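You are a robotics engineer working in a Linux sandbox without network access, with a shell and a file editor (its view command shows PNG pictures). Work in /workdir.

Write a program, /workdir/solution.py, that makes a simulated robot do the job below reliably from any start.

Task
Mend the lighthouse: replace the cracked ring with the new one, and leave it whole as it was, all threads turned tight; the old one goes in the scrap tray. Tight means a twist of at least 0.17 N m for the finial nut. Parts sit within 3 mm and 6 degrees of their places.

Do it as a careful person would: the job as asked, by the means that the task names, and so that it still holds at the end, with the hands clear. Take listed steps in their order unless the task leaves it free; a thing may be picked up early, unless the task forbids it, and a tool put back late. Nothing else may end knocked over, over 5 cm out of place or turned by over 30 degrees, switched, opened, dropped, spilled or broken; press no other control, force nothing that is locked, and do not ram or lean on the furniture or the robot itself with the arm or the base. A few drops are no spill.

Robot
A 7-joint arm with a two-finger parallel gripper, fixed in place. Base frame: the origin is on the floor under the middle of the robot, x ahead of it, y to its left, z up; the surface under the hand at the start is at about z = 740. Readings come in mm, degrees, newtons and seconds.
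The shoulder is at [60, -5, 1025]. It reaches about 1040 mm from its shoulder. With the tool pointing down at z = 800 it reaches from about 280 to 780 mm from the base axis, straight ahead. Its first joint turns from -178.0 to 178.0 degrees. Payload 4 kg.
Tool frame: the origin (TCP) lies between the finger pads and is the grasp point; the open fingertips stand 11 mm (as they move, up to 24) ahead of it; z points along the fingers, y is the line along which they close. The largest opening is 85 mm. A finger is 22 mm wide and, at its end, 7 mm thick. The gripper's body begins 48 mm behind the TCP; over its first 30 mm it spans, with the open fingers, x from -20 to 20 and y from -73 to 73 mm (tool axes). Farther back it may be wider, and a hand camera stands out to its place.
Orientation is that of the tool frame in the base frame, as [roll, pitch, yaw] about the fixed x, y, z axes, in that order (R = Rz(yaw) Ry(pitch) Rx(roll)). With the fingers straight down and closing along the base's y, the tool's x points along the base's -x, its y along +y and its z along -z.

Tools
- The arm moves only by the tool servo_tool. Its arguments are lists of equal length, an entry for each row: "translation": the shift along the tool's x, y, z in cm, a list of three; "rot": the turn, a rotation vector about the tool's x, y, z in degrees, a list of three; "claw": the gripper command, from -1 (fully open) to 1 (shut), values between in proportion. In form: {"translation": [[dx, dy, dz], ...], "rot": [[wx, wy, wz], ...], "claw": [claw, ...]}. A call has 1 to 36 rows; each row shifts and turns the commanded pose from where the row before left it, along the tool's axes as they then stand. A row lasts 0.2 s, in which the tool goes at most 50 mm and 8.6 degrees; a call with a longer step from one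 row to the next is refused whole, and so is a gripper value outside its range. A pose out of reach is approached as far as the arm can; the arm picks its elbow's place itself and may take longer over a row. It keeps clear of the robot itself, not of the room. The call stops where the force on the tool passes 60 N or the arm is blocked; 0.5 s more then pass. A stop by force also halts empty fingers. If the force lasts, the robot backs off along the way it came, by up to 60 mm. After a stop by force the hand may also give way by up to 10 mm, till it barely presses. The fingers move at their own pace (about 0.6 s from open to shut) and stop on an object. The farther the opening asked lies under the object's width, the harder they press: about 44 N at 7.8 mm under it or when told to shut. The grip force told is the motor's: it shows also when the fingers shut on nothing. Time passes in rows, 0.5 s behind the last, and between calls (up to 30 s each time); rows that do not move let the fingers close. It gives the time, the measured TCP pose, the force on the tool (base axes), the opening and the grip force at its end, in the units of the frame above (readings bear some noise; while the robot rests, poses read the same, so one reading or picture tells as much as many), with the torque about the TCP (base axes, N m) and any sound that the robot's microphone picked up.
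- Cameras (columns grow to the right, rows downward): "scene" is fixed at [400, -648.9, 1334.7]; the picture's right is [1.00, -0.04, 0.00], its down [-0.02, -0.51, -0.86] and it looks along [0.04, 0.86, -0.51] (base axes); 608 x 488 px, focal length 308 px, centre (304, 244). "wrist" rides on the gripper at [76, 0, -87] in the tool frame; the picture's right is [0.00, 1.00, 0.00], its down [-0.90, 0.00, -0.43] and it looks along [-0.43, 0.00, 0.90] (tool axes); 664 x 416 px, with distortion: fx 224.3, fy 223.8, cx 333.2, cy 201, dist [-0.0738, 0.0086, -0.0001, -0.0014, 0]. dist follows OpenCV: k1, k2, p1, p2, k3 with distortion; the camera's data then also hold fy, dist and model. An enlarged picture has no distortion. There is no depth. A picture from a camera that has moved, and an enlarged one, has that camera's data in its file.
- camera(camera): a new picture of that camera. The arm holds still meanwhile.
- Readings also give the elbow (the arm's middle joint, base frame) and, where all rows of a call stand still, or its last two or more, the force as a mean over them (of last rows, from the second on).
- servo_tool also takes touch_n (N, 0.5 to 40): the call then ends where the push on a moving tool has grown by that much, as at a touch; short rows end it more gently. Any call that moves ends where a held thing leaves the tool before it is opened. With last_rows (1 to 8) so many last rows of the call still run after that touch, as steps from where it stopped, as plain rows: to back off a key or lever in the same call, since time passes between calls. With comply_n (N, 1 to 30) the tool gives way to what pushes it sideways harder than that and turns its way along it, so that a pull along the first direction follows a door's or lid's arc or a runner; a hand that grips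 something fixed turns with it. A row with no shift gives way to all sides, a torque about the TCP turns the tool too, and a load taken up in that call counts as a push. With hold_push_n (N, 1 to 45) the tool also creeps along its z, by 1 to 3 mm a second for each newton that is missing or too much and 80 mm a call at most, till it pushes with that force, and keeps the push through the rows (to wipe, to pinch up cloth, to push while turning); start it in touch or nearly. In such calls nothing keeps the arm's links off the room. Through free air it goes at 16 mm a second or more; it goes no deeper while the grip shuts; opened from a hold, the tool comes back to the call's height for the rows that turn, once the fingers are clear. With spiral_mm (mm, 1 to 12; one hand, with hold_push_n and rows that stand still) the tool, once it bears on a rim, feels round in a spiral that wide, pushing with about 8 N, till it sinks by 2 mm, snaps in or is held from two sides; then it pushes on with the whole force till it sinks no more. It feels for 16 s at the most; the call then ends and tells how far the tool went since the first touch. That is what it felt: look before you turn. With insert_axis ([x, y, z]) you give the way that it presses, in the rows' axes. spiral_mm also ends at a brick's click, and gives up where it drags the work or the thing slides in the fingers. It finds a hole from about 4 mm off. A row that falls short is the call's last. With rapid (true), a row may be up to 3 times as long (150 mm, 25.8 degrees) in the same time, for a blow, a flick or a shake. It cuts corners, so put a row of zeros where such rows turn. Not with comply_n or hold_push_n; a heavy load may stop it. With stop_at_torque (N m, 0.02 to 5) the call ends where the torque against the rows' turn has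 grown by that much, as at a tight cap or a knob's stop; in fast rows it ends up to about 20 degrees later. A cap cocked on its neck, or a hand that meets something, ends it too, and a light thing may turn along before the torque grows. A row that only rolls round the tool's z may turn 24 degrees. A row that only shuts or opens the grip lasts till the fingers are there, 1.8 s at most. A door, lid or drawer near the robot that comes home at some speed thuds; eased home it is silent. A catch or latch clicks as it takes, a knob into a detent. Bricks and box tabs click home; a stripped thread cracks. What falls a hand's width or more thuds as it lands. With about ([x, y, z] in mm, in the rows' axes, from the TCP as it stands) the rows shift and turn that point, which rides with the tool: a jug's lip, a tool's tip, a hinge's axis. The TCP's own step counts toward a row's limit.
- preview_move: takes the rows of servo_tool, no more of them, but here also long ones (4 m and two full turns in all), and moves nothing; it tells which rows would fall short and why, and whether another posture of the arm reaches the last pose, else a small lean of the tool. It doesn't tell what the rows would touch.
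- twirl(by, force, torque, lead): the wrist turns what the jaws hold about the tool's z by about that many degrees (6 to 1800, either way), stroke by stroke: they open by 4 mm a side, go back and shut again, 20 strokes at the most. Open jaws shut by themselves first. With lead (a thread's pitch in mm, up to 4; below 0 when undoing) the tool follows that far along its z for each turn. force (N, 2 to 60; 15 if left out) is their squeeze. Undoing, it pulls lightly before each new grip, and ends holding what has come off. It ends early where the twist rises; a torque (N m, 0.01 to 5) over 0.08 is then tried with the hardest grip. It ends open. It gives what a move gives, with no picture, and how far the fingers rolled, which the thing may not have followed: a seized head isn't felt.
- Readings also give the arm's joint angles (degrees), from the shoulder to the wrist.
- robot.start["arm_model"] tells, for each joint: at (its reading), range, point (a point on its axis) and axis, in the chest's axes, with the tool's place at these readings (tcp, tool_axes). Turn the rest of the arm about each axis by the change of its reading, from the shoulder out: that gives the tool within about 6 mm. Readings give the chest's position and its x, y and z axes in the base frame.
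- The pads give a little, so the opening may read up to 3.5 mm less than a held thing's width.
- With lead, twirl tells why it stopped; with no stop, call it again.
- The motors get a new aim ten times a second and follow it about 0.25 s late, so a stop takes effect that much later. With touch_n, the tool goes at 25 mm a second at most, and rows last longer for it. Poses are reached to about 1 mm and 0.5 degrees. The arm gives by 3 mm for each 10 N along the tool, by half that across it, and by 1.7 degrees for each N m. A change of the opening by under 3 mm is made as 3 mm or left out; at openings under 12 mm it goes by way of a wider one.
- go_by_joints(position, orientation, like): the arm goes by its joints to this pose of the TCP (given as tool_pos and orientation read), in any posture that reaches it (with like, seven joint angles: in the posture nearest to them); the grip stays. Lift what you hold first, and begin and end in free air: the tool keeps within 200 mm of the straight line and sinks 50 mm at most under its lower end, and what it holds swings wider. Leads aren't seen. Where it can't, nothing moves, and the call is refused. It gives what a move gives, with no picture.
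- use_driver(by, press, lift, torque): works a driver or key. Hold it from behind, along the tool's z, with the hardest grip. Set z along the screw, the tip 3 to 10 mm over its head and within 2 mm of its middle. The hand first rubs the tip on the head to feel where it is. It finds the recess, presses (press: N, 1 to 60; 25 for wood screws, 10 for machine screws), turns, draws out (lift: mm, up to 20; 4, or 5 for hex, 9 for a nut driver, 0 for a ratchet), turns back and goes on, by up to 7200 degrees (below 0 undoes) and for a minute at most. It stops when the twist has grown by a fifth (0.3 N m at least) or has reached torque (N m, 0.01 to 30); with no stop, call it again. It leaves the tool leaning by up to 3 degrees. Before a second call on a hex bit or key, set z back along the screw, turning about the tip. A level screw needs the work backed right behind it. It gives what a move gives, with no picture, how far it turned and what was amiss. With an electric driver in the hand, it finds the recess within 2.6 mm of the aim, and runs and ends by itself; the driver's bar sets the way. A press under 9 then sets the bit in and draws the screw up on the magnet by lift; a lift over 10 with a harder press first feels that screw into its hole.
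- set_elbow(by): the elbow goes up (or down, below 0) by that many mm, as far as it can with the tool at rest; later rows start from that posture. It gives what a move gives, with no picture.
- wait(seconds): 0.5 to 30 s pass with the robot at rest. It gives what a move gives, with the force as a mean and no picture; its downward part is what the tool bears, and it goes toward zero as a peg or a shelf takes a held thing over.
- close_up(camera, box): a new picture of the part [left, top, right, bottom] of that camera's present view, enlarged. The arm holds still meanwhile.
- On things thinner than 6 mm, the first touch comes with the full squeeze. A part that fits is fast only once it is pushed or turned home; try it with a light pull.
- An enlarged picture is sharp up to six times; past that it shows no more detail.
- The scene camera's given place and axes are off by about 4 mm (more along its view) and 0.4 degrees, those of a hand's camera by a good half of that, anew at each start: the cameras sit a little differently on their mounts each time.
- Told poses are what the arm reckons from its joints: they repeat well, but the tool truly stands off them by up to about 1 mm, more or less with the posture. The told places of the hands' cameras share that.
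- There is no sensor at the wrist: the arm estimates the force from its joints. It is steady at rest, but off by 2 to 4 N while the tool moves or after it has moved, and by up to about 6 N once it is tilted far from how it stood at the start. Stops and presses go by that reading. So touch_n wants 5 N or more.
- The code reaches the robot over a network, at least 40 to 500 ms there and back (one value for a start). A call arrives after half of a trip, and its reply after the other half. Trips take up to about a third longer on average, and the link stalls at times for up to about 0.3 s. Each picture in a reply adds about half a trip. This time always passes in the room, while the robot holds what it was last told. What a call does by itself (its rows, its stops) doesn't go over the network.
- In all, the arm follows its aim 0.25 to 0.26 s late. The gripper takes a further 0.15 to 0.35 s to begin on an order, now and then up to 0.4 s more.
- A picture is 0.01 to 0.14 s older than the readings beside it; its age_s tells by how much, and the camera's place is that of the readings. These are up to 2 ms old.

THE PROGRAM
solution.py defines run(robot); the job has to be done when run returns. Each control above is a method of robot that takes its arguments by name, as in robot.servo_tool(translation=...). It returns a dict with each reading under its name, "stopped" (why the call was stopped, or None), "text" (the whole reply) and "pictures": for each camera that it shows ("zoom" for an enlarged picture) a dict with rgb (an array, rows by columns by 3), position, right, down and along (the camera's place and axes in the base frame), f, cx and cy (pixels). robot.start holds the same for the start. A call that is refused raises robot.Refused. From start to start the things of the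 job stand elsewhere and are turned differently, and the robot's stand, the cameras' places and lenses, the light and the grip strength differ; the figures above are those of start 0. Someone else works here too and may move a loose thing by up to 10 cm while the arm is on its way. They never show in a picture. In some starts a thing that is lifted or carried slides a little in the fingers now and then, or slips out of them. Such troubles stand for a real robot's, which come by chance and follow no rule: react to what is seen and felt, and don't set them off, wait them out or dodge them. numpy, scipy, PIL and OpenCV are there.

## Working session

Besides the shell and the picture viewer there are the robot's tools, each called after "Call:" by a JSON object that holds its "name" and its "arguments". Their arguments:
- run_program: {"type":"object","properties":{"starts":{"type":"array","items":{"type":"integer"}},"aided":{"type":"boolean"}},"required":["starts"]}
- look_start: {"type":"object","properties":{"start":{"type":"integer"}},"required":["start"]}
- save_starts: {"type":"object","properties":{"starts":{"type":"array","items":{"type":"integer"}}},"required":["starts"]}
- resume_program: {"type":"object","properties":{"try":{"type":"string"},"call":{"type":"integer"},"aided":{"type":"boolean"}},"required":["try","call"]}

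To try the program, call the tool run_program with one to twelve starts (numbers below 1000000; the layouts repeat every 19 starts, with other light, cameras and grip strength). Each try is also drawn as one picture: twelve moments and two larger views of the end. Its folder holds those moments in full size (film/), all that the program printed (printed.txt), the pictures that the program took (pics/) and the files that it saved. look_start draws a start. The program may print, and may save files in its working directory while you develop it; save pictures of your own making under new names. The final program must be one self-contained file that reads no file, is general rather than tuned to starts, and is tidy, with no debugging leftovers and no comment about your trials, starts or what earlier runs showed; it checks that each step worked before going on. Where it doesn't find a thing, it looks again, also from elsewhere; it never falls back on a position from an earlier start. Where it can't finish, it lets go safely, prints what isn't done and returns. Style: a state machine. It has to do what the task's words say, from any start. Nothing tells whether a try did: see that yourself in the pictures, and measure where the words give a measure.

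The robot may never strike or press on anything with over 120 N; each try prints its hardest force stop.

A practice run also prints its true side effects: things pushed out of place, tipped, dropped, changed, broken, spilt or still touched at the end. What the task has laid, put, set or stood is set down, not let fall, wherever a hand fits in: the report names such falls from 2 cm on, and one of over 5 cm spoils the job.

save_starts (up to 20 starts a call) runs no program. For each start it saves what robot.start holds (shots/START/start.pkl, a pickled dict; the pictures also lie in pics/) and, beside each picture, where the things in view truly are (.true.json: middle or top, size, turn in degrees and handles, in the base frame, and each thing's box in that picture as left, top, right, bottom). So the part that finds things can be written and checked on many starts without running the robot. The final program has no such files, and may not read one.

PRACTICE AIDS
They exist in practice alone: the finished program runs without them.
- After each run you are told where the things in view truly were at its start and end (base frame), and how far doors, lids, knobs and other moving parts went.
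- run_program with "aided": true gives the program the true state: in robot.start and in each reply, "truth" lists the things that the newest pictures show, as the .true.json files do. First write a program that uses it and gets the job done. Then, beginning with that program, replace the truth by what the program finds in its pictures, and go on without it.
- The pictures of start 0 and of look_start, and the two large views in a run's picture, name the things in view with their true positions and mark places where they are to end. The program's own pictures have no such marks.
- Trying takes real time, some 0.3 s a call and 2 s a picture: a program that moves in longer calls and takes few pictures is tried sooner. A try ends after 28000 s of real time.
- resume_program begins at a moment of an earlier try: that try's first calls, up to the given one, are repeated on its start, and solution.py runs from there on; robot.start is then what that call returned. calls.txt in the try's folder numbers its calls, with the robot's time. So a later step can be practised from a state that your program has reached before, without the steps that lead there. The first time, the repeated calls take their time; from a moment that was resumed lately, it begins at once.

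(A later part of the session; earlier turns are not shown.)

```bash
cd /workdir && ls && wc -l src/*.py && cat src/a_geometry.py src/b_vision.py
```

```text
build.sh
dev.py
dump.py
e1.py
e2.py
e3.py
e4.py
e5.py
e6.py
e7.py
e8.py
e9.py
lib.py
mk.sh
mont.py
mounts.pkl
pics
runs
shots
solution.py
src
start0
t.py
v1.py
v2.py
v3.py
v4.py
v5.py
v6.py
v7.py
v8.py
  137 src/a_geometry.py
  309 src/b_vision.py
   70 src/c_kit.py
  200 src/d_arm.py
  109 src/e_find.py
   97 src/f_site.py
  182 src/g_hand.py
  522 src/h_job.py
   99 src/z_dev.py
 1725 total
"""Mend the lighthouse: take the stack off its rod, swap the cracked ring, build it up again.

Lengths are mm and angles degrees, in the robot's base frame unless a name says otherwise.
Every part is a body of revolution, so it is found by fitting its rims to picture edges.
"""
from collections import Counter
from dataclasses import dataclass, replace
from enum import Enum

import cv2
import numpy as np
from scipy import ndimage
from scipy.optimize import least_squares
from scipy.spatial.transform import Rotation

# ------------------------------------------------------------------------------ geometry

UP = np.array([0.0, 0.0, 1.0])
CAMERA_IN_TOOL = np.array([76.0, 0.0, -87.0])


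def unit(v):
    return v / (np.linalg.norm(v, axis=-1, keepdims=True) + 1e-12)


def turn(rotvec_deg):
    return cv2.Rodrigues(np.radians(np.asarray(rotvec_deg, float)))[0]


def rotvec(rotation):
    return Rotation.from_matrix(rotation).as_rotvec(degrees=True)


def wrap(degrees):
    return (degrees + 180) % 360 - 180


def turn_between(a, b):
    """The shortest rotation that takes direction a to direction b."""
    across = np.cross(a, b)
    if np.linalg.norm(across) < 1e-9:
        across = square_to(a)[0]
    return turn(unit(across) * angle_between(a, b))


def angle_between(a, b):
    return float(np.degrees(np.arccos(np.clip(unit(a) @ unit(b), -1, 1))))


def square_to(axis):
    """Two unit vectors at right angles to the axis and to each other."""
    helper = np.array([1.0, 0, 0]) if abs(axis[0]) < 0.8 else np.array([0, 1.0, 0])
    u = unit(helper - axis * (helper @ axis))
    return u, np.cross(axis, u)


def level(degrees):
    """The level unit vector with this bearing."""
    a = np.radians(degrees)
    return np.stack([np.cos(a), np.sin(a), np.zeros_like(a)], -1)


def bearing(v):
    return float(np.degrees(np.arctan2(v[1], v[0])))


def at_height(p, z):
    return np.array([p[0], p[1], z], float)


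def level_distance(a, b):
    return np.linalg.norm((np.asarray(a) - b)[..., :2], axis=-1)


def grid(centre, half, step):
    """A level square of points round the centre, as rows by columns by 3."""
    s = np.arange(-round(half / step), round(half / step) + 1) * step
    x, y = np.meshgrid(s, s, indexing="ij")
    return centre + np.stack([x, y, np.zeros_like(x)], -1)


def hand_axes(heading, tilt=0.0):
    """Tool axes: fingers down, camera toward the heading, fingers leaning that way by tilt."""
    return turn(UP * heading) @ np.diag([1.0, -1.0, -1.0]) @ turn([0, tilt, 0])


def heading_of(axes):
    return bearing(axes[:, 1]) + 90


def fingertip(width):
    """How far the fingertips stand ahead of the TCP at this opening."""
    return np.sqrt(57.15 ** 2 - (width / 2 - 5.3) ** 2) - 32.4


def finger_boxes(width):
    """The gripper as boxes (low corner, high corner) in the tool frame."""
    tip, half = fingertip(width), width / 2
    boxes = [([-20, -42, -100], [20, 42, -48])]
    for low, high in (([-11, half, tip - 38], [11, half + 7.5, tip]),
                      ([-9, half, tip - 42], [9, half + 14, tip - 5]),
                      ([-20, half - 1, tip - 54], [20, half + 14, tip - 35]),
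                      ([-20, 8, -85], [20, half + 31, tip - 46])):
        boxes.append((low, high))
        boxes.append(([low[0], -high[1], low[2]], [high[0], -low[1], high[2]]))
    return np.array(boxes, float)


def hand_points(width):
    """Points all through the fingers, the gripper's body and its camera, in the tool frame."""
    boxes = [*finger_boxes(width), ([60, -14, -115], [97, 14, -85]), ([-56, -20, -121], [-35, 20, -83]),
             ([-37, -37, -220], [37, 37, -100]), ([37, -25, -165], [80, 25, -145])]
    blocks = [np.meshgrid(*[np.linspace(a, b, int((b - a) / 20) + 2) for a, b in zip(low, high)])
              for low, high in boxes]
    return np.vstack([np.stack(block, -1).reshape(-1, 3) for block in blocks])


@dataclass
class Pose:
    """Where a round part is: the middle of its underside, and the way its top points."""
    foot: np.ndarray
    axis: np.ndarray

    def point(self, height):
        return self.foot + height * self.axis

    def moved(self, rotation, shift):
        return Pose(rotation @ self.foot + shift, rotation @ self.axis)

    @property
    def lean(self):
        return angle_between(self.axis, UP)


def upright(foot):
    return Pose(np.array(foot, float), UP)


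# -------------------------------------------------------------------------------- vision

BENCH_HEIGHT = 740.0    # roughly; it is measured from the tower
BENCH_COLOUR = np.array([89.0, 110.0, 136.0])


def tint(rgb, name):
    """How much each balanced colour looks like the named material, from 0 to 1."""
    r, g, b = np.moveaxis(np.log(np.asarray(rgb) + 6.0), -1, 0)

    def above(value, low, high):
        return np.clip((value - low) / (high - low), 0, 1)

    if name == "bench":
        return above(b - r, 0.1, 0.22) * above(g, 3.5, 3.9)
    if name == "red":
        return above(r - g, 0.25, 0.65) * above(2 * (b - g) + (r - g), 0.0, 0.3)
    if name == "green":
        return above(g - r, 0.08, 0.3) * above(g - b, 0.0, 0.12)
    if name == "brass":
        return above(g - b, 0.25, 0.55) * above((g - b) - (r - g), 0.0, 0.15) * above(r - g, -0.1, 0.0)
    if name == "white":
        return above(g, 4.0, 4.6) * above(r - b, -0.22, -0.1) * above(b - r, -0.6, -0.4)
    if name == "dark":
        return above(-g, -5.1, -4.5) * above(r - b, -0.3, -0.18) * above(g - r, -0.35, -0.2)
    raise ValueError(name)


class View:
    """A picture with its camera; for the wrist camera also with the hand that is in it."""

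    def __init__(self, picture, gains, reading=None):
        self.rgb = cv2.GaussianBlur(np.asarray(picture["rgb"], np.float32), (0, 0), 0.8) * gains
        self.tone = np.log(self.rgb + 20.0)
        self.focal = np.array([picture["f"], picture.get("fy", picture["f"])])
        self.centre = np.array([picture["cx"], picture["cy"]]) - 0.5
        self.dist = picture.get("dist")
        self.told_eye = np.array(picture["position"], float)
        self.told_axes = np.column_stack([picture[k] for k in ("right", "down", "along")])
        self.eye, self.axes = self.told_eye, self.told_axes
        self.hand = None
        if reading is not None:
            axes = Rotation.from_euler("xyz", reading["orientation"], degrees=True).as_matrix()
            self.hand = np.array(reading["tool_pos"], float), axes, finger_boxes(reading["width"])

    def correct(self, mount):
        """Allow for the camera's true seat: a shift and a turn in its own axes."""
        self.eye = self.told_eye + self.told_axes @ mount[:3]
        self.axes = self.told_axes @ turn(mount[3:])
        return self

    def project(self, points):
        c = (points - self.eye) @ self.axes
        depth = np.maximum(c[..., 2], 1e-3)
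        x, y = c[..., 0] / depth, c[..., 1] / depth
        if self.dist is not None:
            k1, k2, p1, p2 = self.dist[:4]
            r2 = np.minimum(x * x + y * y, 9.0)
            g = 1 + k1 * r2 + k2 * r2 * r2
            x, y = (x * g + 2 * p1 * x * y + p2 * (r2 + 2 * x * x),
                    y * g + p1 * (r2 + 2 * y * y) + 2 * p2 * x * y)
        return np.stack([x, y], -1) * self.focal + self.centre

    def pixels_per_mm(self, point):
        return self.focal[0] / max((point - self.eye) @ self.axes[:, 2], 20.0)

    def sees(self, points, margin=1.0):
        """Which points lie in the picture and are not behind the gripper."""
        uv = self.project(points)
        size = np.array(self.rgb.shape[1::-1])
        seen = np.all((uv > 2) & (uv < size - 3), -1)
        if self.hand is not None:
            tcp, axes, boxes = self.hand
            eye = (self.eye - tcp) @ axes
            slope = 1 / ((points - self.eye) @ axes + 1e-9)
            for low, high in boxes:
                a, b = (low - margin - eye) * slope, (high + margin - eye) * slope
                enter, leave = np.minimum(a, b).max(-1), np.maximum(a, b).min(-1)
                seen &= ~((enter < leave) & (enter < 1) & (leave > 0))
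        return seen

    @staticmethod
    def _sample(image, uv):
        flat = uv.reshape(-1, 2).astype(np.float32)
        padded = np.resize(flat, (-(-len(flat) // 1024), 1024, 2))
        found = cv2.remap(image, padded, None, cv2.INTER_LINEAR, borderMode=cv2.BORDER_REPLICATE)
        return found.reshape(-1, 3)[:len(flat)].reshape(*uv.shape[:-1], 3)

    def colour(self, points):
        return self._sample(self.rgb, self.project(points))

    def contrast(self, uv, normal, gap=1.0):
        """The change of colour across each pixel place, along its normal."""
        step = self._sample(self.tone, uv + gap * normal) - self._sample(self.tone, uv - gap * normal)
        return np.linalg.norm(step, axis=-1)

    def normals(self, points, tangents):
        along = unit(self.project(points + 0.2 * tangents) - self.project(points))
        return np.stack([along[..., 1], -along[..., 0]], -1)


def white_balance(picture, bench_point):
    """The gains that give the bench round this point its daylight colour."""
    view = View(picture, np.float32(1))
    cells = grid(bench_point, 350, 10)
    rgb = view.colour(cells[view.sees(cells)])
    rgb = rgb[(rgb[:, 1] > 45) & (rgb[:, 2] < 245)]
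    if len(rgb) < 50:
        return np.float32(1)
    blueness = np.log((rgb[:, 2] + 6) / (rgb[:, 0] + 6))
    return np.float32(BENCH_COLOUR / np.median(rgb[blueness > np.percentile(blueness, 85) - 0.1], 0))


@dataclass
class Shape:
    """A body of revolution, in (radius, height) pairs."""
    profile: list       # the outside, from the bottom up
    rims: list          # the circles that show as edges
    patches: list       # (radius, height, material) circles of known colour
    bore: float = 0.0   # radius of the hole through it
    solid: list = None  # what blocks the view, where that is less than the profile

    @property
    def height(self):
        return self.profile[-1][1]

    @property
    def radius(self):
        return max(r for r, _ in self.profile)

    def threaded(self):
        """The shape as it shows with the rod through its hole."""
        return replace(self, rims=[rim for rim in self.rims if rim[0] != BORE])

    def lowest(self, axis, up=UP):
        """The height of the body's lowest point over its foot."""
        cos = np.clip(axis @ up, -1, 1)
        return min(h * cos - r * np.sqrt(1 - cos * cos) for r, h in self.profile)

    def middle(self, pose):
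        return pose.point(self.height / 2)

    def resting(self, place, axis):
        """The pose with this axis whose middle is over the place and that touches it."""
        return Pose(at_height(place - axis * self.height / 2, place[2] - self.lowest(axis)), axis)

    def points(self, pose):
        u, v = square_to(pose.axis)
        a = np.linspace(0, 2 * np.pi, 12, endpoint=False)[:, None]
        return np.vstack([pose.point(h) + r * (np.cos(a) * u + np.sin(a) * v) for r, h in self.profile])

    def hides(self, pose, points, eye):
        """Which of these points on the body are behind the body itself."""
        radii, heights = np.array(self.solid or self.profile, float).T
        steps = np.geomspace(0.8, 70, 16)[:, None, None]
        ray = points - pose.foot + steps * unit(eye - points)
        h = ray @ pose.axis
        r = np.linalg.norm(ray - h[..., None] * pose.axis, axis=-1)
        inside = (h > heights[0] + 0.03) & (h < heights[-1] - 0.03) & (r > self.bore + 0.03)
        return np.any(inside & (r < np.interp(h, heights, radii) - 0.03), 0)

    def edges(self, pose, view, count=72):
        """The rims and side lines that the view should show, as points and their tangents."""
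        u, v = square_to(pose.axis)
        points, tangents = [], []
        for r, h in self.rims:
            a = np.linspace(0, 2 * np.pi, count if r > 8 else count // 2, endpoint=False)[:, None]
            points.append(pose.point(h) + r * (np.cos(a) * u + np.sin(a) * v))
            tangents.append(np.cos(a) * v - np.sin(a) * u)
        to_eye = view.eye - pose.foot
        eye_h = to_eye @ pose.axis
        out = to_eye - eye_h * pose.axis
        for (r0, h0), (r1, h1) in zip(self.profile, self.profile[1:]):
            if h1 - h0 < 5:
                continue
            cos = (r0 + (r1 - r0) * (eye_h - h0) / (h1 - h0)) / (np.linalg.norm(out) + 1e-9)
            if abs(cos) > 0.85:
                continue
            t = np.linspace(0.15, 0.85, max(2, int((h1 - h0) * count / 170)))[:, None]
            for sin in np.sqrt(1 - cos * cos) * np.array([1, -1]):
                side = cos * unit(out) + sin * np.cross(pose.axis, unit(out))
                low, high = pose.point(h0) + r0 * side, pose.point(h1) + r1 * side
                points.append(low + t * (high - low))
                tangents.append(np.tile(unit(high - low), (len(t), 1)))
        points, tangents = np.vstack(points), np.vstack(tangents)
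        shown = ~self.hides(pose, points, view.eye)
        return points[shown], tangents[shown]

    def colour_points(self, pose, view, count=12):
        """For each patch, its material and the points of it that face the view."""
        u, v = square_to(pose.axis)
        a = np.linspace(0, 2 * np.pi, count, endpoint=False)[:, None]
        for r, h, material in self.patches:
            points = pose.point(h) + r * (np.cos(a) * u + np.sin(a) * v)
            yield material, points[~self.hides(pose, points, view.eye)]

    def colour_match(self, pose, view):
        found = [tint(view.colour(points), material)[view.sees(points)]
                 for material, points in self.colour_points(pose, view) if len(points)]
        found = np.concatenate(found) if found else []
        return float(np.mean(found)) if len(found) > 2 else 0.0


def score_shifts(shape, pose, view, shifts, step):
    """How well the shape matches the view at each shift from the pose, from 0 to 1."""
    gap = max(1.0, 0.6 * step * view.pixels_per_mm(pose.foot))
    points, tangents = shape.edges(pose, view, 32)
    normals = view.normals(points, tangents)
    moved = points + shifts[:, None]
    seen = view.sees(moved)
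    across = view.contrast(view.project(moved), normals, gap)
    along = view.contrast(view.project(moved), normals[:, ::-1] * [1, -1], gap)
    strength = np.maximum(across - along, 0)
    edge = (seen * strength / (strength + 0.08)).sum(1) / np.maximum(seen.sum(1), 0.6 * len(points))
    colours = [tint(view.colour(points + shifts[:, None]), material)
               for material, points in shape.colour_points(pose, view, 8) if len(points)]
    return edge * (0.25 + 0.75 * np.hstack(colours).mean(1))


def best_shift(shape, pose, view, half, step):
    """The pose, slid level by up to half, that matches the view best."""
    shifts = grid(np.zeros(3), half, step).reshape(-1, 3)
    return Pose(pose.foot + shifts[score_shifts(shape, pose, view, shifts, step).argmax()], pose.axis)


@dataclass
class Matches:
    """Edge points of a model, and where a view shows an edge next to each."""
    points: np.ndarray
    normals: np.ndarray
    found: np.ndarray
    weights: np.ndarray
    scale: float

    def misses(self, view, points):
        return np.sum((view.project(points) - self.found) * self.normals, -1) / self.scale


def match_edges(shape, pose, view, reach):
    """Look up to reach to both sides of each model edge point for the picture's edge."""
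    points, tangents = shape.edges(pose, view)
    seen = view.sees(points, 0.6)
    points, tangents = points[seen], tangents[seen]
    scale = view.pixels_per_mm(shape.middle(pose))
    if len(points) == 0:
        return Matches(points, np.zeros((0, 2)), np.zeros((0, 2)), np.zeros(0), scale)
    uv, normals = view.project(points), view.normals(points, tangents)
    span = max(2.5, reach * scale)
    offsets = np.arange(-np.ceil(2 * span) - 1, np.ceil(2 * span) + 2) / 2
    places = uv[:, None] + offsets[:, None] * normals[:, None]
    sideways = (normals[:, ::-1] * [1, -1])[:, None]
    strength = np.mean([view.contrast(places + s * sideways, normals[:, None]) for s in (-1, 0, 1)], 0)
    before, here, after = strength[:, :-2], strength[:, 1:-1], strength[:, 2:]
    merit = np.sqrt(here) * (here >= before) * (here >= after) * np.exp(-(offsets[1:-1] / span) ** 2)
    rows, best = np.arange(len(points)), merit.argmax(1)
    before, here, after = before[rows, best], here[rows, best], after[rows, best]
    offset = offsets[1:-1][best] + 0.25 * np.clip((after - before) / (2 * here - before - after + 1e-6), -1, 1)
    weights = np.clip((here - 0.03) / 0.09, 0, 1) * (merit[rows, best] > 0)
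    return Matches(points, normals, uv + offset[:, None] * normals, weights, scale)


def fit_edges(shape, views, state, place, spread, reaches):
    """Adjust state so that the shape's edges lie on those of the views.

    place(state) gives the shape's pose; spread is how far each number may be off.
    Returns the state and the share of the model's edge that the views bear out.
    """
    first, spread = state.copy(), np.asarray(spread, float)
    for reach in reaches:
        pose = place(state)
        matches = [match_edges(shape, pose, view, reach) for view in views]
        weights = np.concatenate([m.weights for m in matches])
        noise = np.concatenate([np.full(len(m.points), max(reach / 4, 0.5 / m.scale)) for m in matches])
        if weights.sum() < 8:
            return state, 0.0

        def misses(trial):
            new = place(trial)
            rotation = turn_between(pose.axis, new.axis)
            return np.concatenate([m.misses(view, (m.points - pose.foot) @ rotation.T + new.foot)
                                   for m, view in zip(matches, views)])

        base = misses(state)
        slopes = np.column_stack([(misses(state + d) - base) / 0.01 for d in 0.01 * np.eye(len(state))])
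        change = np.zeros(len(state))
        for _ in range(8):
            miss = base + slopes @ change
            w = weights / (1 + (miss / noise) ** 2) ** 2 / (4 * noise ** 2)
            normal = slopes.T @ (w[:, None] * slopes) + np.diag(spread ** -2)
            change = np.linalg.solve(normal, (first - state) / spread ** 2 - slopes.T @ (w * base))
        state = state + change
        close = np.abs(misses(state)) < 2 * noise
    return state, float(np.mean(close * (weights > 0.2)))


def fit_pose(shape, pose, views, shift=(5, 5, 5), lean=5.0, reach=2.5):
    """Refine a pose that may be off by about shift and lean; gives the pose and its support."""
    middle = shape.middle(pose)
    u, v = square_to(pose.axis)

    def place(state):
        axis = turn(state[3] * u + state[4] * v) @ pose.axis
        return Pose(middle + state[:3] - axis * shape.height / 2, axis)

    reaches = np.geomspace(reach, 0.5, 5).tolist() + [0.5]
    state, support = fit_edges(shape, views, np.zeros(5), place, [*shift, lean, lean], reaches)
    return place(state), support
```

```bash
cd /workdir && cat src/c_kit.py src/d_arm.py
```

```text
# ------------------------------------------------------------------------------- the kit

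BORE = 3.4              # radius of the hole through the parts
ROD_TOP = 199.0         # over the bench, as are the seats
THREAD_PITCH = 1.25
THREAD_LEAD_IN = 3.0    # how far the nut drops over the rod before it has to be turned
TRAY_SIZE = (110.0, 100.0)
TRAY_FLOOR, TRAY_RIM = 4.0, 22.0
ROD_TILT = 39.0         # leaning so, the hand clears the rod and the camera looks down the hole
TILT_RANGE = (-35.0, 55.0)  # within which the hand and its camera clear the bench
SPARE_OPENING = 15.0    # the open fingers stand this much wider than the part
PROBES = [np.zeros(3), *(1.1 * level(np.arange(0, 720, 120) + np.repeat([0, 60], 3))),
          *(2.2 * level(np.arange(0, 360, 40)))]    # level shifts at which a hole is tried on the rod


def ring_shape(foot, top, material):
    return Shape([(foot, 0), (top, 26)], [(foot, 0), (top, 26), (BORE, 0), (BORE, 26)],
                 [(9, 26, material), (17, 26, material), (9, 0, material), (17, 0, material),
                  ((foot + top) / 2, 13, material)], BORE)


ROD_TIP = Shape([(3, 0), (3, 8), (2, 9)], [(3, 8), (2, 9)], [(1, 9, "brass")])
RING = ring_shape(25, 23, "white")
BAND = ring_shape(23, 21, "red")
GALLERY = Shape([(29, 0), (29, 18), (9.5, 18.1), (9.5, 29), (8, 31)],
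                [(29, 0), (BORE, 0), (29, 18), (27, 18.3), (8, 31), (BORE, 31)],
                [(23, 10, "dark"), (29, 5, "dark"), (18, 0, "dark"), (6, 31, "brass")], BORE,
                [(29, 0), (29, 10), (9.5, 10.1), (9.5, 29), (8, 31)])
GLASS = Shape([(19, 0), (19, 26)], [(r, h) for r in (19, 15.4) for h in (0, 3, 23, 26)],
              [(17.2, 26, "brass"), (17.2, 0, "brass"), (19, 24.5, "brass"), (19, 1.5, "brass")], 15.4,
              [(19, 0), (19, 3), (0, 3.1), (0, 22.9), (19, 23), (19, 26)])
ROOF = Shape([(22, 0), (22, 8), (6, 20)], [(22, 0), (BORE, 0), (22, 8), (BORE, 20)],
             [(18, 11, "green"), (12, 15.5, "green"), (22, 4, "green"), (14, 0, "green")], BORE)
NUT = Shape([(7, 0), (7, 3.5), (12.5, 5.5), (12.5, 14.3), (4, 17.5), (2, 24)],
            [(7, 0), (12.5, 5.5), (12.5, 14.3), (4, 17.5), (2, 24)],
            [(9, 15.6, "brass"), (12.5, 10, "brass"), (10, 4.6, "brass")])
CROWN = Shape(ROOF.profile[:2] + [(r, h + 20) for r, h in NUT.profile],
              [(22, 0), (22, 8)] + [(r, h + 20) for r, h in NUT.rims[1:]],
              [(19, 10.3, "green"), (22, 4, "green"), (9, 35.6, "brass")])
STRIPES = [(28, 46, "white"), (26, 69, "red"), (24, 95, "white"), (22, 117, "red"),
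           (29, 146, "dark"), (20, 179, "green")]


@dataclass(eq=False)
class Part:
    name: str
    shape: Shape
    seat: float                 # height of its foot in the finished tower
    wall: tuple                 # the heights between which the fingers may take it
    gap: float = 2.5            # how far the fingers stay over what it stands on
    tilt: float = ROD_TILT      # of the hand that takes it to and from the rod
    squeeze: float = 8.0        # the opening asked lies this far under its width
    rights_itself: float = 20.0  # let go at up to this lean, it settles on its foot
    pose: Pose = None           # where it was last seen

    @property
    def width(self):
        return 2 * self.shape.radius


def kit():
    return (Part("cracked ring", RING, 82, (0, 26), gap=4),
            Part("new ring", RING, 82, (0, 26), gap=4),
            Part("narrow band", BAND, 108, (0, 26), gap=4),
            Part("lamp gallery", GALLERY, 134, (0, 18)),
            Part("lantern glass", GLASS, 144, (0, 26), gap=11, squeeze=4),
            Part("lantern roof", ROOF, 170, (0, 8), gap=2, rights_itself=55),
            Part("finial nut", NUT, 190, (5.5, 14.3), tilt=0, rights_itself=10))


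# ------------------------------------------------------------------------------- the arm

class Trouble(Exception):
    """A step did not work; the message says how."""


class Slipped(Trouble):
    """The part has left the fingers."""


class Chain:
    """The arm's joints, for judging how easily it reaches a pose of the hand."""

    def __init__(self, start):
        model = start["arm_model"]
        chest, origin = np.array(start["chest axes"]).T, np.array(start["chest position"])
        self.rest, self.limits = np.array(model["at"]), np.array(model["range"])
        self.points = np.array(model["point"]) @ chest.T + origin
        self.hinges = unit(np.array(model["axis"]) @ chest.T)
        self.tcp = chest @ model["tcp"] + origin
        self.axes = chest @ np.array(model["tool_axes"]).T
        self.shoulder = self.points[1]

    def outward(self, point):
        return bearing(point - self.shoulder)

    def _forward(self, angles):
        rotation, shift, points, hinges = np.eye(3), np.zeros(3), [], []
        for point, hinge, angle in zip(self.points, self.hinges, angles - self.rest):
            points.append(rotation @ point + shift)
            hinges.append(rotation @ hinge)
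            rotation = rotation @ turn(hinge * angle)
            shift = points[-1] - rotation @ point
        return rotation @ self.tcp + shift, rotation @ self.axes, np.array(points), np.array(hinges)

    def posture(self, tcp, axes):
        """Joint angles with the elbow up, and the degrees left to a joint's limit or a straight wrist."""
        outward = self.outward(tcp - 300 * axes[:, 2])
        angles = np.array([outward, 25, 0, 90, 0, 65, wrap(heading_of(axes) - outward)])
        for _ in range(30):
            at, facing, points, hinges = self._forward(angles)
            miss = np.r_[(tcp - at) / 300, np.radians(rotvec(axes @ facing.T)), -np.radians(angles[2])]
            if np.abs(miss).max() < 2e-3:
                angles = wrap(angles)
                return angles, min(*(angles - self.limits[:, 0]), *(self.limits[:, 1] - angles), abs(angles[5]))
            slopes = np.vstack([np.cross(hinges, at - points).T / 300, hinges.T, np.eye(7)[2]])
            step = np.linalg.solve(slopes.T @ slopes + 1e-3 * np.eye(7), slopes.T @ miss)
            angles = angles + np.degrees(step * min(1, 0.3 / np.abs(step).max()))
        return wrap(angles), -90.0


class Arm:
    """Moves, grips and pictures, in the base frame."""

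    def __init__(self, robot):
        self.robot = robot
        self.reading = robot.start
        self.chain = Chain(robot.start)
        wrist, scene = (robot.start["pictures"][camera] for camera in ("wrist", "scene"))
        bench_point = at_height(self.tcp, BENCH_HEIGHT)
        self.gains = white_balance(wrist, bench_point)
        self.first_view = View(wrist, self.gains, robot.start)
        self.room_view = View(scene, white_balance(scene, bench_point))
        self.mount = np.zeros(6)
        self.opening = self.width
        self.least_width = 0.0
        self.aim = self.tcp, self.axes

    @property
    def tcp(self):
        return np.array(self.reading["tool_pos"], float)

    @property
    def axes(self):
        return Rotation.from_euler("xyz", self.reading["orientation"], degrees=True).as_matrix()

    @property
    def width(self):
        return float(self.reading["width"])

    def _call(self, control, **arguments):
        try:
            reply = getattr(self.robot, control)(**arguments)
        except self.robot.Refused as refusal:
            raise Trouble(f"{control} was refused: {refusal}") from None
        if "tool_pos" in reply:
            self.reading = reply
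        return reply

    def _check_hold(self):
        if self.least_width and (self.width < self.least_width or self.reading["grip_force"] < 4):
            self.least_width = 0.0
            self.aim = self.tcp, self.axes
            raise Slipped("it slipped out of the fingers")

    def _rows(self, shifts, turns, **options):
        claw = float(np.clip(1 - 2 * self.opening / 85, -1, 1))
        return self._call("servo_tool", translation=(np.array(shifts) / 10).tolist(),
                          rot=np.array(turns).tolist(), claw=[claw] * len(shifts), **options)["stopped"]

    def move(self, tcp, axes=None, speed=150.0, touch=None):
        """Go straight to the pose. With touch (N), stop at a touch and tell if there was one."""
        start, facing = self.aim
        axes = facing if axes is None else axes
        way, swing = tcp - start, rotvec(facing.T @ axes)
        count = int(max(np.linalg.norm(way) / (0.2 * speed), np.linalg.norm(swing) / 7)) + 1
        shifts = [way @ facing @ turn(swing * i / count) / count for i in range(count)]
        for first in range(0, count, 36):
            rows = shifts[first:first + 36]
            stopped = self._rows(rows, [swing / count] * len(rows), **({"touch_n": touch} if touch else {}))
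            self._check_hold()
            if stopped and touch and "as much as was asked" in stopped:
                self.aim = start + unit(way) * ((self.tcp - start) @ unit(way)), axes
                return True
            if stopped:
                self.aim = self.tcp, self.axes
                raise Trouble(stopped)
        self._arrive(tcp, axes)
        return False

    def _arrive(self, tcp, axes):
        if np.linalg.norm(self.tcp - tcp) > 6 or np.linalg.norm(rotvec(axes.T @ self.axes)) > 4:
            self.aim = self.tcp, self.axes
            raise Trouble("the hand fell short of its pose")
        self.aim = tcp, axes

    def shift(self, by, **options):
        return self.move(self.aim[0] + by, **options)

    def rise_to(self, height, speed=150.0):
        if height > self.aim[0][2] + 1:
            self.move(at_height(self.aim[0], height), speed=speed)

    def settle(self, point_in_tool, target, within=0.35):
        """Nudge the hand until a point that rides with it is at the target."""
        for _ in range(6):
            miss = target - self.tcp - self.axes @ point_in_tool
            if np.linalg.norm(miss * [1, 1, 0.5]) < within:
                return
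            self.shift(0.7 * miss)

    def feel_down(self, expected, lowest, touch=6.0):
        """Go down until the hand is borne, and tell if it was; an early touch has to repeat."""
        before = np.inf
        while self.move(at_height(self.aim[0], lowest), speed=15, touch=touch):
            if self.tcp[2] < expected + 1.5 or self.tcp[2] > before - 1.0:
                return True
            before = self.tcp[2]
        return False

    def swing(self, tcp, axes):
        """Go by the joints, in free air, and end with the elbow up."""
        reply = self._call("go_by_joints", position=tcp.tolist(), like=self.chain.posture(tcp, axes)[0].tolist(),
                           orientation=Rotation.from_matrix(axes).as_euler("xyz", degrees=True).tolist())
        self._check_hold()
        if reply["stopped"]:
            self.aim = self.tcp, self.axes
            raise Trouble(reply["stopped"])
        self._arrive(tcp, axes)

    def open_to(self, opening):
        self.least_width = 0.0
        self.opening = min(opening, 85.0)
        self._rows([np.zeros(3)], [np.zeros(3)])

    def grip(self, width, squeeze):
        """Close on something of about this width, and tell if it is there."""
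        self.open_to(width - squeeze - 2)
        if width - 5.5 < self.width < width + 2.5 and self.reading["grip_force"] > 8:
            self.least_width = self.opening + 1
        return self.least_width > 0

    def twirl(self, **arguments):
        """Gives the degrees that the fingers rolled, and why they stopped."""
        self.least_width = 0.0
        reply = self._call("twirl", **arguments)
        self.opening = self.width
        self.aim = self.tcp, self.axes
        return reply.get("fingers rolled", 0.0), reply["stopped"] or ""

    def pause(self, seconds):
        self._call("wait", seconds=seconds)

    def look(self):
        picture = self._call("camera", camera="wrist")["pictures"]["wrist"]
        return View(picture, self.gains, self.reading).correct(self.mount)

    def look_closely(self, point, size):
        """An enlarged wrist picture that shows at least size across, round the point."""
        view = self.first_view
        tcp, axes, _ = view.hand
        point = tcp + axes @ ((point - self.tcp) @ self.axes)
        middle, half = view.project(point), max(size / 2 * view.pixels_per_mm(point), 24)
        box = np.clip([middle - half, middle + half + 1], 0, view.rgb.shape[1::-1]).astype(int)
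        if np.any(box[1] - box[0] < 16):
            raise Trouble("the place is out of the camera's view")
        picture = self._call("close_up", camera="wrist", box=box.ravel().tolist())["pictures"]["zoom"]
        return View(picture, self.gains, self.reading).correct(self.mount)
```

```bash
cd /workdir && cat src/e_find.py src/f_site.py src/g_hand.py
```

```text
# ------------------------------------------------------------------------ finding things

def peaks(score, cells, apart, count):
    """The best-scoring cells that lie at least apart from each other, with their scores."""
    score, cells, found = score.ravel().copy(), cells.reshape(-1, 3), []
    while len(found) < count and score.max() > 0:
        best = score.argmax()
        found.append((cells[best], float(score[best])))
        score[level_distance(cells, cells[best]) < apart] = 0
    return found


def tower_guesses(views, shoulder, bench):
    """Places on the bench over which the views show the tower's stripes."""
    cells = grid(at_height(shoulder, bench), 900, 5)
    score = np.zeros(cells.shape[:2])
    for view in views:
        facing = unit((view.eye - cells) * [1, 1, 0])
        stripes = [ndimage.maximum_filter(tint(view.colour(points), material) * view.sees(points), 3)
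                   for r, h, material in STRIPES for points in [cells + r * facing + h * UP]]
        score += np.prod(0.15 + 0.85 * np.array(stripes), 0)
    reach = level_distance(cells, shoulder)
    score = ndimage.gaussian_filter(score, 1.5) * (reach > 280) * (reach < 850)
    return [place for place, merit in peaks(score, cells, 60, 3) if merit > 0.01]


def calibrate(views, guess):
    """Find the roof's foot and the wrist camera's true seat together, from views all round."""
    first = np.r_[guess, np.zeros(6)]
    spread = np.array([20, 20, 10, 3, 3, 3, 0.3, 0.3, 0.3])
    sighted = [view.project(CROWN.middle(best_shift(CROWN, upright(guess), view.correct(first[3:]), 14, 1.0)))
               for view in views]

    def place(state):
        for view in views:
            view.correct(state[3:])
        return upright(state[:3])

    def misses(state):
        middle = CROWN.middle(place(state))
        off = [2 * (view.project(middle) - uv) / view.pixels_per_mm(middle) for view, uv in zip(views, sighted)]
        return np.r_[np.concatenate(off), (state - first) / spread]

    state = least_squares(misses, first, loss="soft_l1").x
    state, support = fit_edges(CROWN, views, state, place, spread, [2, 1.5, 1, 1, 0.8, 0.8])
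    return state[:3], state[3:], support


def tray_in(view, near, reach):
    """The red tray on the bench within reach of near: its middle, its bearing and its merit."""
    step, side = 2.5, np.mean(TRAY_SIZE)
    cells = grid(near, reach + 90, step)
    red = np.min([np.where(view.sees(layer, 3), tint(view.colour(layer), "red") - 0.5, 0)
                  for layer in (cells + 2 * UP, cells + (TRAY_RIM - 1) * UP)], 0).astype(np.float32)
    patch, best = grid(np.zeros(3), 90, step), (near, 0.0, -1.0)
    for yaw in np.arange(0, 90, 5.0):
        out = np.maximum(np.abs(patch @ level(yaw)), np.abs(patch @ level(yaw + 90))) - side / 2
        inside, rim, around = out < 0, (out < 0) & (out > -8), (out > 1) & (out < 10)
        kernel = 0.5 * inside / inside.sum() + 0.5 * rim / rim.sum() - around / around.sum()
        score = cv2.filter2D(red, -1, kernel.astype(np.float32), borderType=cv2.BORDER_CONSTANT)
        if score.max() > best[2]:
            best = cells.reshape(-1, 3)[score.argmax()], yaw, float(score.max())
    return best


def part_guesses(shape, view, cells):
    """Of these bench cells, those where the view looks most like the shape standing or lying."""
    cells = cells[view.sees(cells + shape.height / 2 * UP)]
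    if len(cells) == 0:
        return []
    around = level(np.arange(0, 360, 45.0)) * shape.radius
    inner = view.colour(cells[:, None] + 0.75 * around + 0.8 * shape.height * UP)
    outer = view.colour(cells[:, None] + 1.6 * around + 0.4 * shape.height * UP)
    change = np.linalg.norm(np.log((inner + 20) / (outer + 20)), axis=-1)
    on_bench = 0.4 + 0.6 * tint(outer, "bench").mean(1)
    blob = (tint(inner, shape.patches[0][2]) * change / (change + 0.15)).mean(1) * on_bench
    shifts, guesses = grid(np.zeros(3), 12, 3).reshape(-1, 3), []
    for place, strength in peaks(blob, cells, 30, 10):
        score = np.max([score_shifts(shape, shape.resting(place, axis), view, shifts, 3)
                        for axis in [UP, *level(np.arange(0, 360, 45.0))]], 0)
        guesses.append((place + shifts[score.argmax()], float(score.max() * np.sqrt(strength))))
    return sorted(guesses, key=lambda guess: -guess[1])


def crossing(views, points):
    """The point nearest to the lines of sight from each view through its point."""
    rays = [unit(point - view.eye) for view, point in zip(views, points)]
    planes = [np.eye(3) - np.outer(ray, ray) for ray in rays]
    return np.linalg.solve(sum(planes), sum(plane @ point for plane, point in zip(planes, points)))


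def any_pose(shape, place, views):
    """The pose, however turned, that a thing near this place has in two views, and its support."""
    axes = [UP, -UP] + [np.cos(np.radians(lean)) * UP + np.sin(np.radians(lean)) * level(way)
                        for lean, step in ((22, 60), (45, 30), (68, 24), (90, 15), (112, 24), (140, 30), (160, 60))
                        for way in np.arange(0, 360, float(step))]
    shifts = grid(np.zeros(3), 27, 3).reshape(-1, 3)
    rated = []
    for axis in axes:
        pose = shape.resting(place, axis)
        scores = [score_shifts(shape, pose, view, shifts, 3) for view in views]
        middle = crossing(views, [shape.middle(pose) + shifts[score.argmax()] for score in scores])
        rated.append((sum(score.max() for score in scores), Pose(middle - axis * shape.height / 2, axis)))
    tried = rated[:2] + sorted(rated[2:], key=lambda entry: -entry[0])[:10]
    fits = [fit_pose(shape, fit_pose(shape, pose, views, lean=15, reach=4)[0], views, reach=1.5)
            for _, pose in tried]
    return max(fits, key=lambda fit: fit[1])


# ---------------------------------------------------------------- the bench and the grips

class Site:
    """What is known of the bench: where the rod and the tray stand, and where it is bare."""

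    STEP = 5.0

    def __init__(self, foot):
        self.foot = foot
        self.cells = grid(foot, 550, self.STEP)
        self.bare = np.zeros(self.cells.shape[:2], bool)
        self.tray, self.tray_bearing = None, 0.0

    @property
    def height(self):
        return self.foot[2]

    @property
    def rod_tip(self):
        return self.foot + ROD_TOP * UP

    def seat(self, part):
        return upright(self.foot + part.seat * UP)

    def note(self, view):
        """Take in where a wide picture shows bare bench."""
        rays = view.eye - self.cells
        seen = view.sees(self.cells, 4) & (unit(rays)[..., 2] > 0.55)
        for height in range(40, 220, 20):
            seen &= level_distance(self.cells + rays * height / rays[..., 2:], self.foot) > 36
        self.bare[seen] = tint(view.colour(self.cells[seen]), "bench") > 0.5

    def is_bare(self, points):
        index = np.round((points[..., :2] - self.cells[0, 0, :2]) / self.STEP).astype(int)
        index = np.clip(index, 0, len(self.cells) - 1)
        return self.bare[index[..., 0], index[..., 1]]

    def room(self):
        """For each cell, the distance to the nearest one that is not bare."""
        return self.STEP * ndimage.distance_transform_edt(np.pad(self.bare, 1))[1:-1, 1:-1]

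    def tray_holds(self, point, margin=0.0):
        sides = [abs((point - self.tray) @ level(self.tray_bearing + a)) for a in (0, 90)]
        return max(sides) < min(TRAY_SIZE) / 2 - margin

    def posts(self, stack_top, loose):
        """All that stands on the bench as upright cylinders: rows of x, y, radius and top."""
        posts = [(self.foot, 4, ROD_TOP), (self.foot, 30, stack_top), (self.foot, 75, 60)]
        posts += [(part.shape.middle(part.pose), part.shape.radius + 2,
                   part.shape.points(part.pose)[:, 2].max() + 5 - self.height) for part in loose]
        if self.tray is not None:
            half = np.mean(TRAY_SIZE) / 2
            posts += [(self.tray + half * level(way) + along * level(way + 90), 5, TRAY_RIM)
                      for way in self.tray_bearing + np.arange(0, 360, 90) for along in np.linspace(-half, half, 11)]
        return np.array([(*place[:2], radius, self.height + top) for place, radius, top in posts])


def clearance(points, posts):
    """How far the points keep from each post; below zero where they are inside."""
    beside = np.linalg.norm(points[:, None, :2] - posts[:, :2], axis=-1) - posts[:, 2]
    return np.maximum(beside, points[:, None, 2] - posts[:, 3]).min(0)


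def up_in_tool(tilt):
    return hand_axes(0, tilt).T @ UP


def hold_for(part, lean, tilts):
    """The pose in the tool frame in which the pads cover most of the part's wall.

    Its axis points up when the hand is tilted by lean. At each of the tilts, the fingers
    stay over the surface that the part then rests on.
    """
    axis, tip = up_in_tool(lean), fingertip(part.width)
    x, z = np.meshgrid(np.arange(-16, 16.1, 0.5), np.arange(-6, 40, 0.5))
    middles = np.column_stack([x.ravel(), np.zeros(x.size), z.ravel()])
    feet = middles - np.mean(part.wall) * axis
    wall = feet[:, None] + np.linspace(*part.wall, 9)[:, None] * axis
    depth = np.minimum(11 - np.abs(wall[..., 0]), tip - wall[..., 2])
    cover = np.clip(depth, -1, 6).mean(1) + 0.02 * middles[:, 2] - 0.01 * np.abs(middles[:, 0])
    hand, least = hand_points(part.width), part.gap if abs(lean - part.tilt) < 1 else 2.5
    for up in map(up_in_tool, tilts):
        gap = (hand @ up).min() - feet @ up - part.shape.lowest(axis, up)
        cover -= 5 * np.maximum(least - gap, 0)
    return Pose(feet[cover.argmax()], axis), float(cover.max())


def release_tilt(part, lean):
    """The tilt at which to set down a part that is upright at lean, and the regrips then left."""
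    low, high = TILT_RANGE
    nearest = np.clip(lean, low, high)
    if abs(lean - nearest) <= part.rights_itself:
        return nearest, (0 if abs(lean - part.tilt) < 1 else 1 + abs(lean - nearest) / 60)
    on_its_side = lean - 90 * np.sign(lean)
    return (on_its_side, 3) if low <= on_its_side <= high else (None, None)


# ----------------------------------------------------------------- getting about the bench

class Mover:
    """Chooses poses for the hand, and takes it there clear of all that is known to stand about."""

    def __init__(self, robot):
        self.arm = Arm(robot)
        self.site = None
        self.parts = kit()
        self.old, self.new, _, self.gallery, self.glass, self.roof, self.nut = self.parts
        self.stack = [self.old, *self.parts[2:]]
        self.part = None            # the one being worked on
        self.hold = None            # its pose in the tool frame, while it is held

    def loose(self):
        return [part for part in self.parts if part.pose and part not in self.stack and part is not self.part]

    def posts(self):
        top = max([part.seat + part.shape.height for part in self.stack], default=self.new.seat)
        return self.site.posts(top, self.loose())

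    def held_pose(self):
        return self.hold.moved(self.arm.axes, self.arm.tcp)

    def headings(self, point, step=10.0):
        return self.arm.chain.outward(point) + np.arange(-150, 150.1, step)

    def strain(self, tcp, axes):
        """A cost for nearness to the joints' limits and for turning the hand far."""
        ease = self.arm.chain.posture(tcp, axes)[1]
        if ease < 4:
            return np.inf
        return 2 * max(28 - ease, 0) + 0.06 * abs(wrap(heading_of(axes) - heading_of(self.arm.axes)))

    def crowding(self, tcp, axes, opening, middle):
        """A cost for the hand's nearness to things, as it works on a part with this middle."""
        points = tcp + hand_points(opening) @ axes.T
        gaps = clearance(points, self.posts())
        if gaps[:2].min() < 2:
            return np.inf
        low = np.clip(1 - (points[:, 2] - self.site.height) / 140, 0, 1)
        unknown = ~self.site.is_bare(points) & (level_distance(points, middle) > 36)
        ease_above = self.arm.chain.posture(tcp + 220 * UP, axes)[1]
        return (3 * max(15 - gaps[:3].min(), 0) + 4 * max(8 - gaps[3:].min(initial=8), 0)
                + 150 * (low @ unknown) / (low.sum() + 1) + min(max(15 - ease_above, 0), 25))

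    @staticmethod
    def cheapest(options, what):
        """The last entries of the option that begins with the least cost."""
        best = min(options, key=lambda option: option[0], default=[np.inf])
        if best[0] == np.inf:
            raise Trouble(f"there is no way to {what}")
        return best[1:]

    def highest(self, tcp, axes):
        """The pose raised into free air, as far as the arm reaches."""
        for height in np.arange(self.site.height + 350, tcp[2], -15):
            if self.arm.chain.posture(at_height(tcp, height), axes)[1] > 8:
                return at_height(tcp, height)
        return tcp

    def travel(self, tcp, axes):
        """Rise as far as the way needs, cross over and come straight down to the pose."""
        arm, posts = self.arm, self.posts()
        start, facing = arm.aim
        points = hand_points(arm.width)
        if self.hold:
            points = np.vstack([points, self.part.shape.points(self.hold)])
        swing = rotvec(facing.T @ axes)
        way = [(start + t * (tcp - start), facing @ turn(t * swing)) for t in np.linspace(0, 1, 21)]
        height = max(start[2], tcp[2])
        for place, turned in way:
            at = at_height(place, 0) + points @ turned.T
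            over = np.linalg.norm(at[:, None, :2] - posts[:, :2], axis=-1) < posts[:, 2] + 20
            tops = np.where(over, posts[:, 3], self.site.height + 20).max(1)
            height = max(height, (tops + 16 - at[:, 2]).max())
        ease = min(arm.chain.posture(at_height(place, height), turned)[1] for place, turned in way[1::2])
        if ease < 3 or np.linalg.norm(swing) > 140 or abs(arm.reading["joint angles"][2]) > 40:
            arm.rise_to(max(height, self.highest(start, facing)[2] - 10))
            arm.swing(self.highest(at_height(tcp, height), axes), axes)
        else:
            arm.rise_to(height)
            arm.move(at_height(tcp, height), axes, speed=120)
        if arm.aim[0][2] > tcp[2] + 0.5:
            arm.move(tcp, axes)

    def viewpoint(self, point, tilts=(12, 25, 39), unlike=None):
        """A pose high over the bench that has the point well in view, beyond the fingers."""
        options = []
        for heading in self.headings(point, 25):
            for tilt in tilts:
                axes = hand_axes(heading, tilt)
                sight = axes @ unit(np.array([-0.2, 0, 1]))
                eye = point + sight * (BENCH_HEIGHT + 440 - point[2]) / sight[2]
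                tcp = eye - axes @ CAMERA_IN_TOOL
                cost = self.strain(tcp, axes) + 0.3 * (tilt - tilts[0])
                if self.site and level_distance(point, self.site.foot) > 35:
                    line = point + np.linspace(0.05, 0.5, 10)[:, None] * (eye - point)
                    cost += 2 * max(25 - clearance(line, self.posts()[1:2])[0], 0)
                if unlike is not None:
                    cost += max(125 - abs(wrap(heading - unlike)), 0)
                options.append((cost, tcp, axes))
        return self.cheapest(options, "look there")

    def overlook(self, point, **options):
        self.travel(*self.viewpoint(point, **options))

    def look_around(self):
        view = self.arm.look()
        self.site.note(view)
        return view

    def plan_grip(self, part):
        """The hand's pose for taking a loose part, how it is then held, and its tilt for letting go."""
        pose, options, holds = part.pose, [], {}
        middle = part.shape.middle(pose)
        for heading, tilt in self.grip_ways(part):
            axes = hand_axes(heading, tilt)
            across = pose.axis @ axes[:, 1]
            if abs(across) > 0.25:
                continue
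            axes = turn_between(axes[:, 1], unit(axes[:, 1] - across * pose.axis)) @ axes
            lean = np.degrees(np.arctan2(pose.axis @ axes[:, 0], -pose.axis @ axes[:, 2]))
            release, regrips = release_tilt(part, lean)
            if release is None:
                continue
            key = round(lean), round(tilt)
            if key not in holds:
                holds[key] = hold_for(part, lean, [tilt, release])
            hold, cover = holds[key]
            tcp = pose.foot - axes @ hold.foot
            cost = self.strain(tcp, axes) + 70 * regrips + 10 * max(1.5 - cover, 0) + 60 * abs(across)
            if cost < np.inf:
                cost += self.crowding(tcp, axes, part.width + SPARE_OPENING, middle)
            options.append((cost, tcp, axes, hold, release))
        return self.cheapest(options, f"take the {part.name}")

    def grip_ways(self, part):
        """Headings and tilts of the hand that are worth trying on the part as it lies."""
        pose = part.pose
        if pose.lean < 2:
            return [(heading, tilt) for heading in self.headings(pose.foot) for tilt in {part.tilt, 20.0, 0.0}]
        tilts = np.arange(TILT_RANGE[0], TILT_RANGE[1] + 1, 5)
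        if pose.lean > 178:
            return [(heading, tilt) for heading in self.headings(pose.foot, 15) for tilt in TILT_RANGE]
        ways = []
        for heading in bearing(pose.axis) + np.arange(0, 360, 15):
            direct = part.tilt - np.degrees(np.arctan2(pose.axis @ level(heading), pose.axis[2]))
            ways += [(heading, tilt) for tilt in [*tilts, direct] if TILT_RANGE[0] <= tilt <= TILT_RANGE[1]]
        return ways

    def plan_release(self, place, tilt, opening):
        """The hand's pose for setting the held part down on this place."""
        shape, options = self.part.shape, []
        for heading in self.headings(place):
            axes = hand_axes(heading, tilt)
            axis = axes @ self.hold.axis
            if angle_between(axis, UP) < 6:
                axes, axis = turn_between(axis, UP) @ axes, UP
            tcp = shape.resting(place, axis).foot - axes @ self.hold.foot
            cost = self.strain(tcp, axes)
            if cost < np.inf:
                cost += self.crowding(tcp, axes, opening, place)
                cost += 30 * abs(axis @ level(self.arm.chain.outward(place)))
            options.append((cost, tcp, axes))
        return self.cheapest(options, f"set the {self.part.name} down")

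    def free_spot(self, shunned):
        """A place on bare bench, near the tower and within easy reach, with room all round."""
        site, shoulder = self.site, self.arm.chain.shoulder
        room = site.room()
        for x, y, radius, _ in [*self.posts(), *[(*spot[:2], 0, 0) for spot in shunned]]:
            room = np.minimum(room, level_distance(site.cells, np.array([x, y, 0])) - radius)
        reach = level_distance(site.cells, shoulder)
        farthest = min(level_distance(site.foot, shoulder) + 30, 640)
        cost = (level_distance(site.cells, site.foot) + 5 * np.maximum(80 - room, 0)
                + 3 * np.maximum(390 - reach, 0) + 3 * np.maximum(reach - farthest, 0) + 1e4 * (room < 45))
        if cost.min() > 1e4:
            raise Trouble("there is no bare spot on the bench")
        return site.cells.reshape(-1, 3)[cost.argmin()]
```

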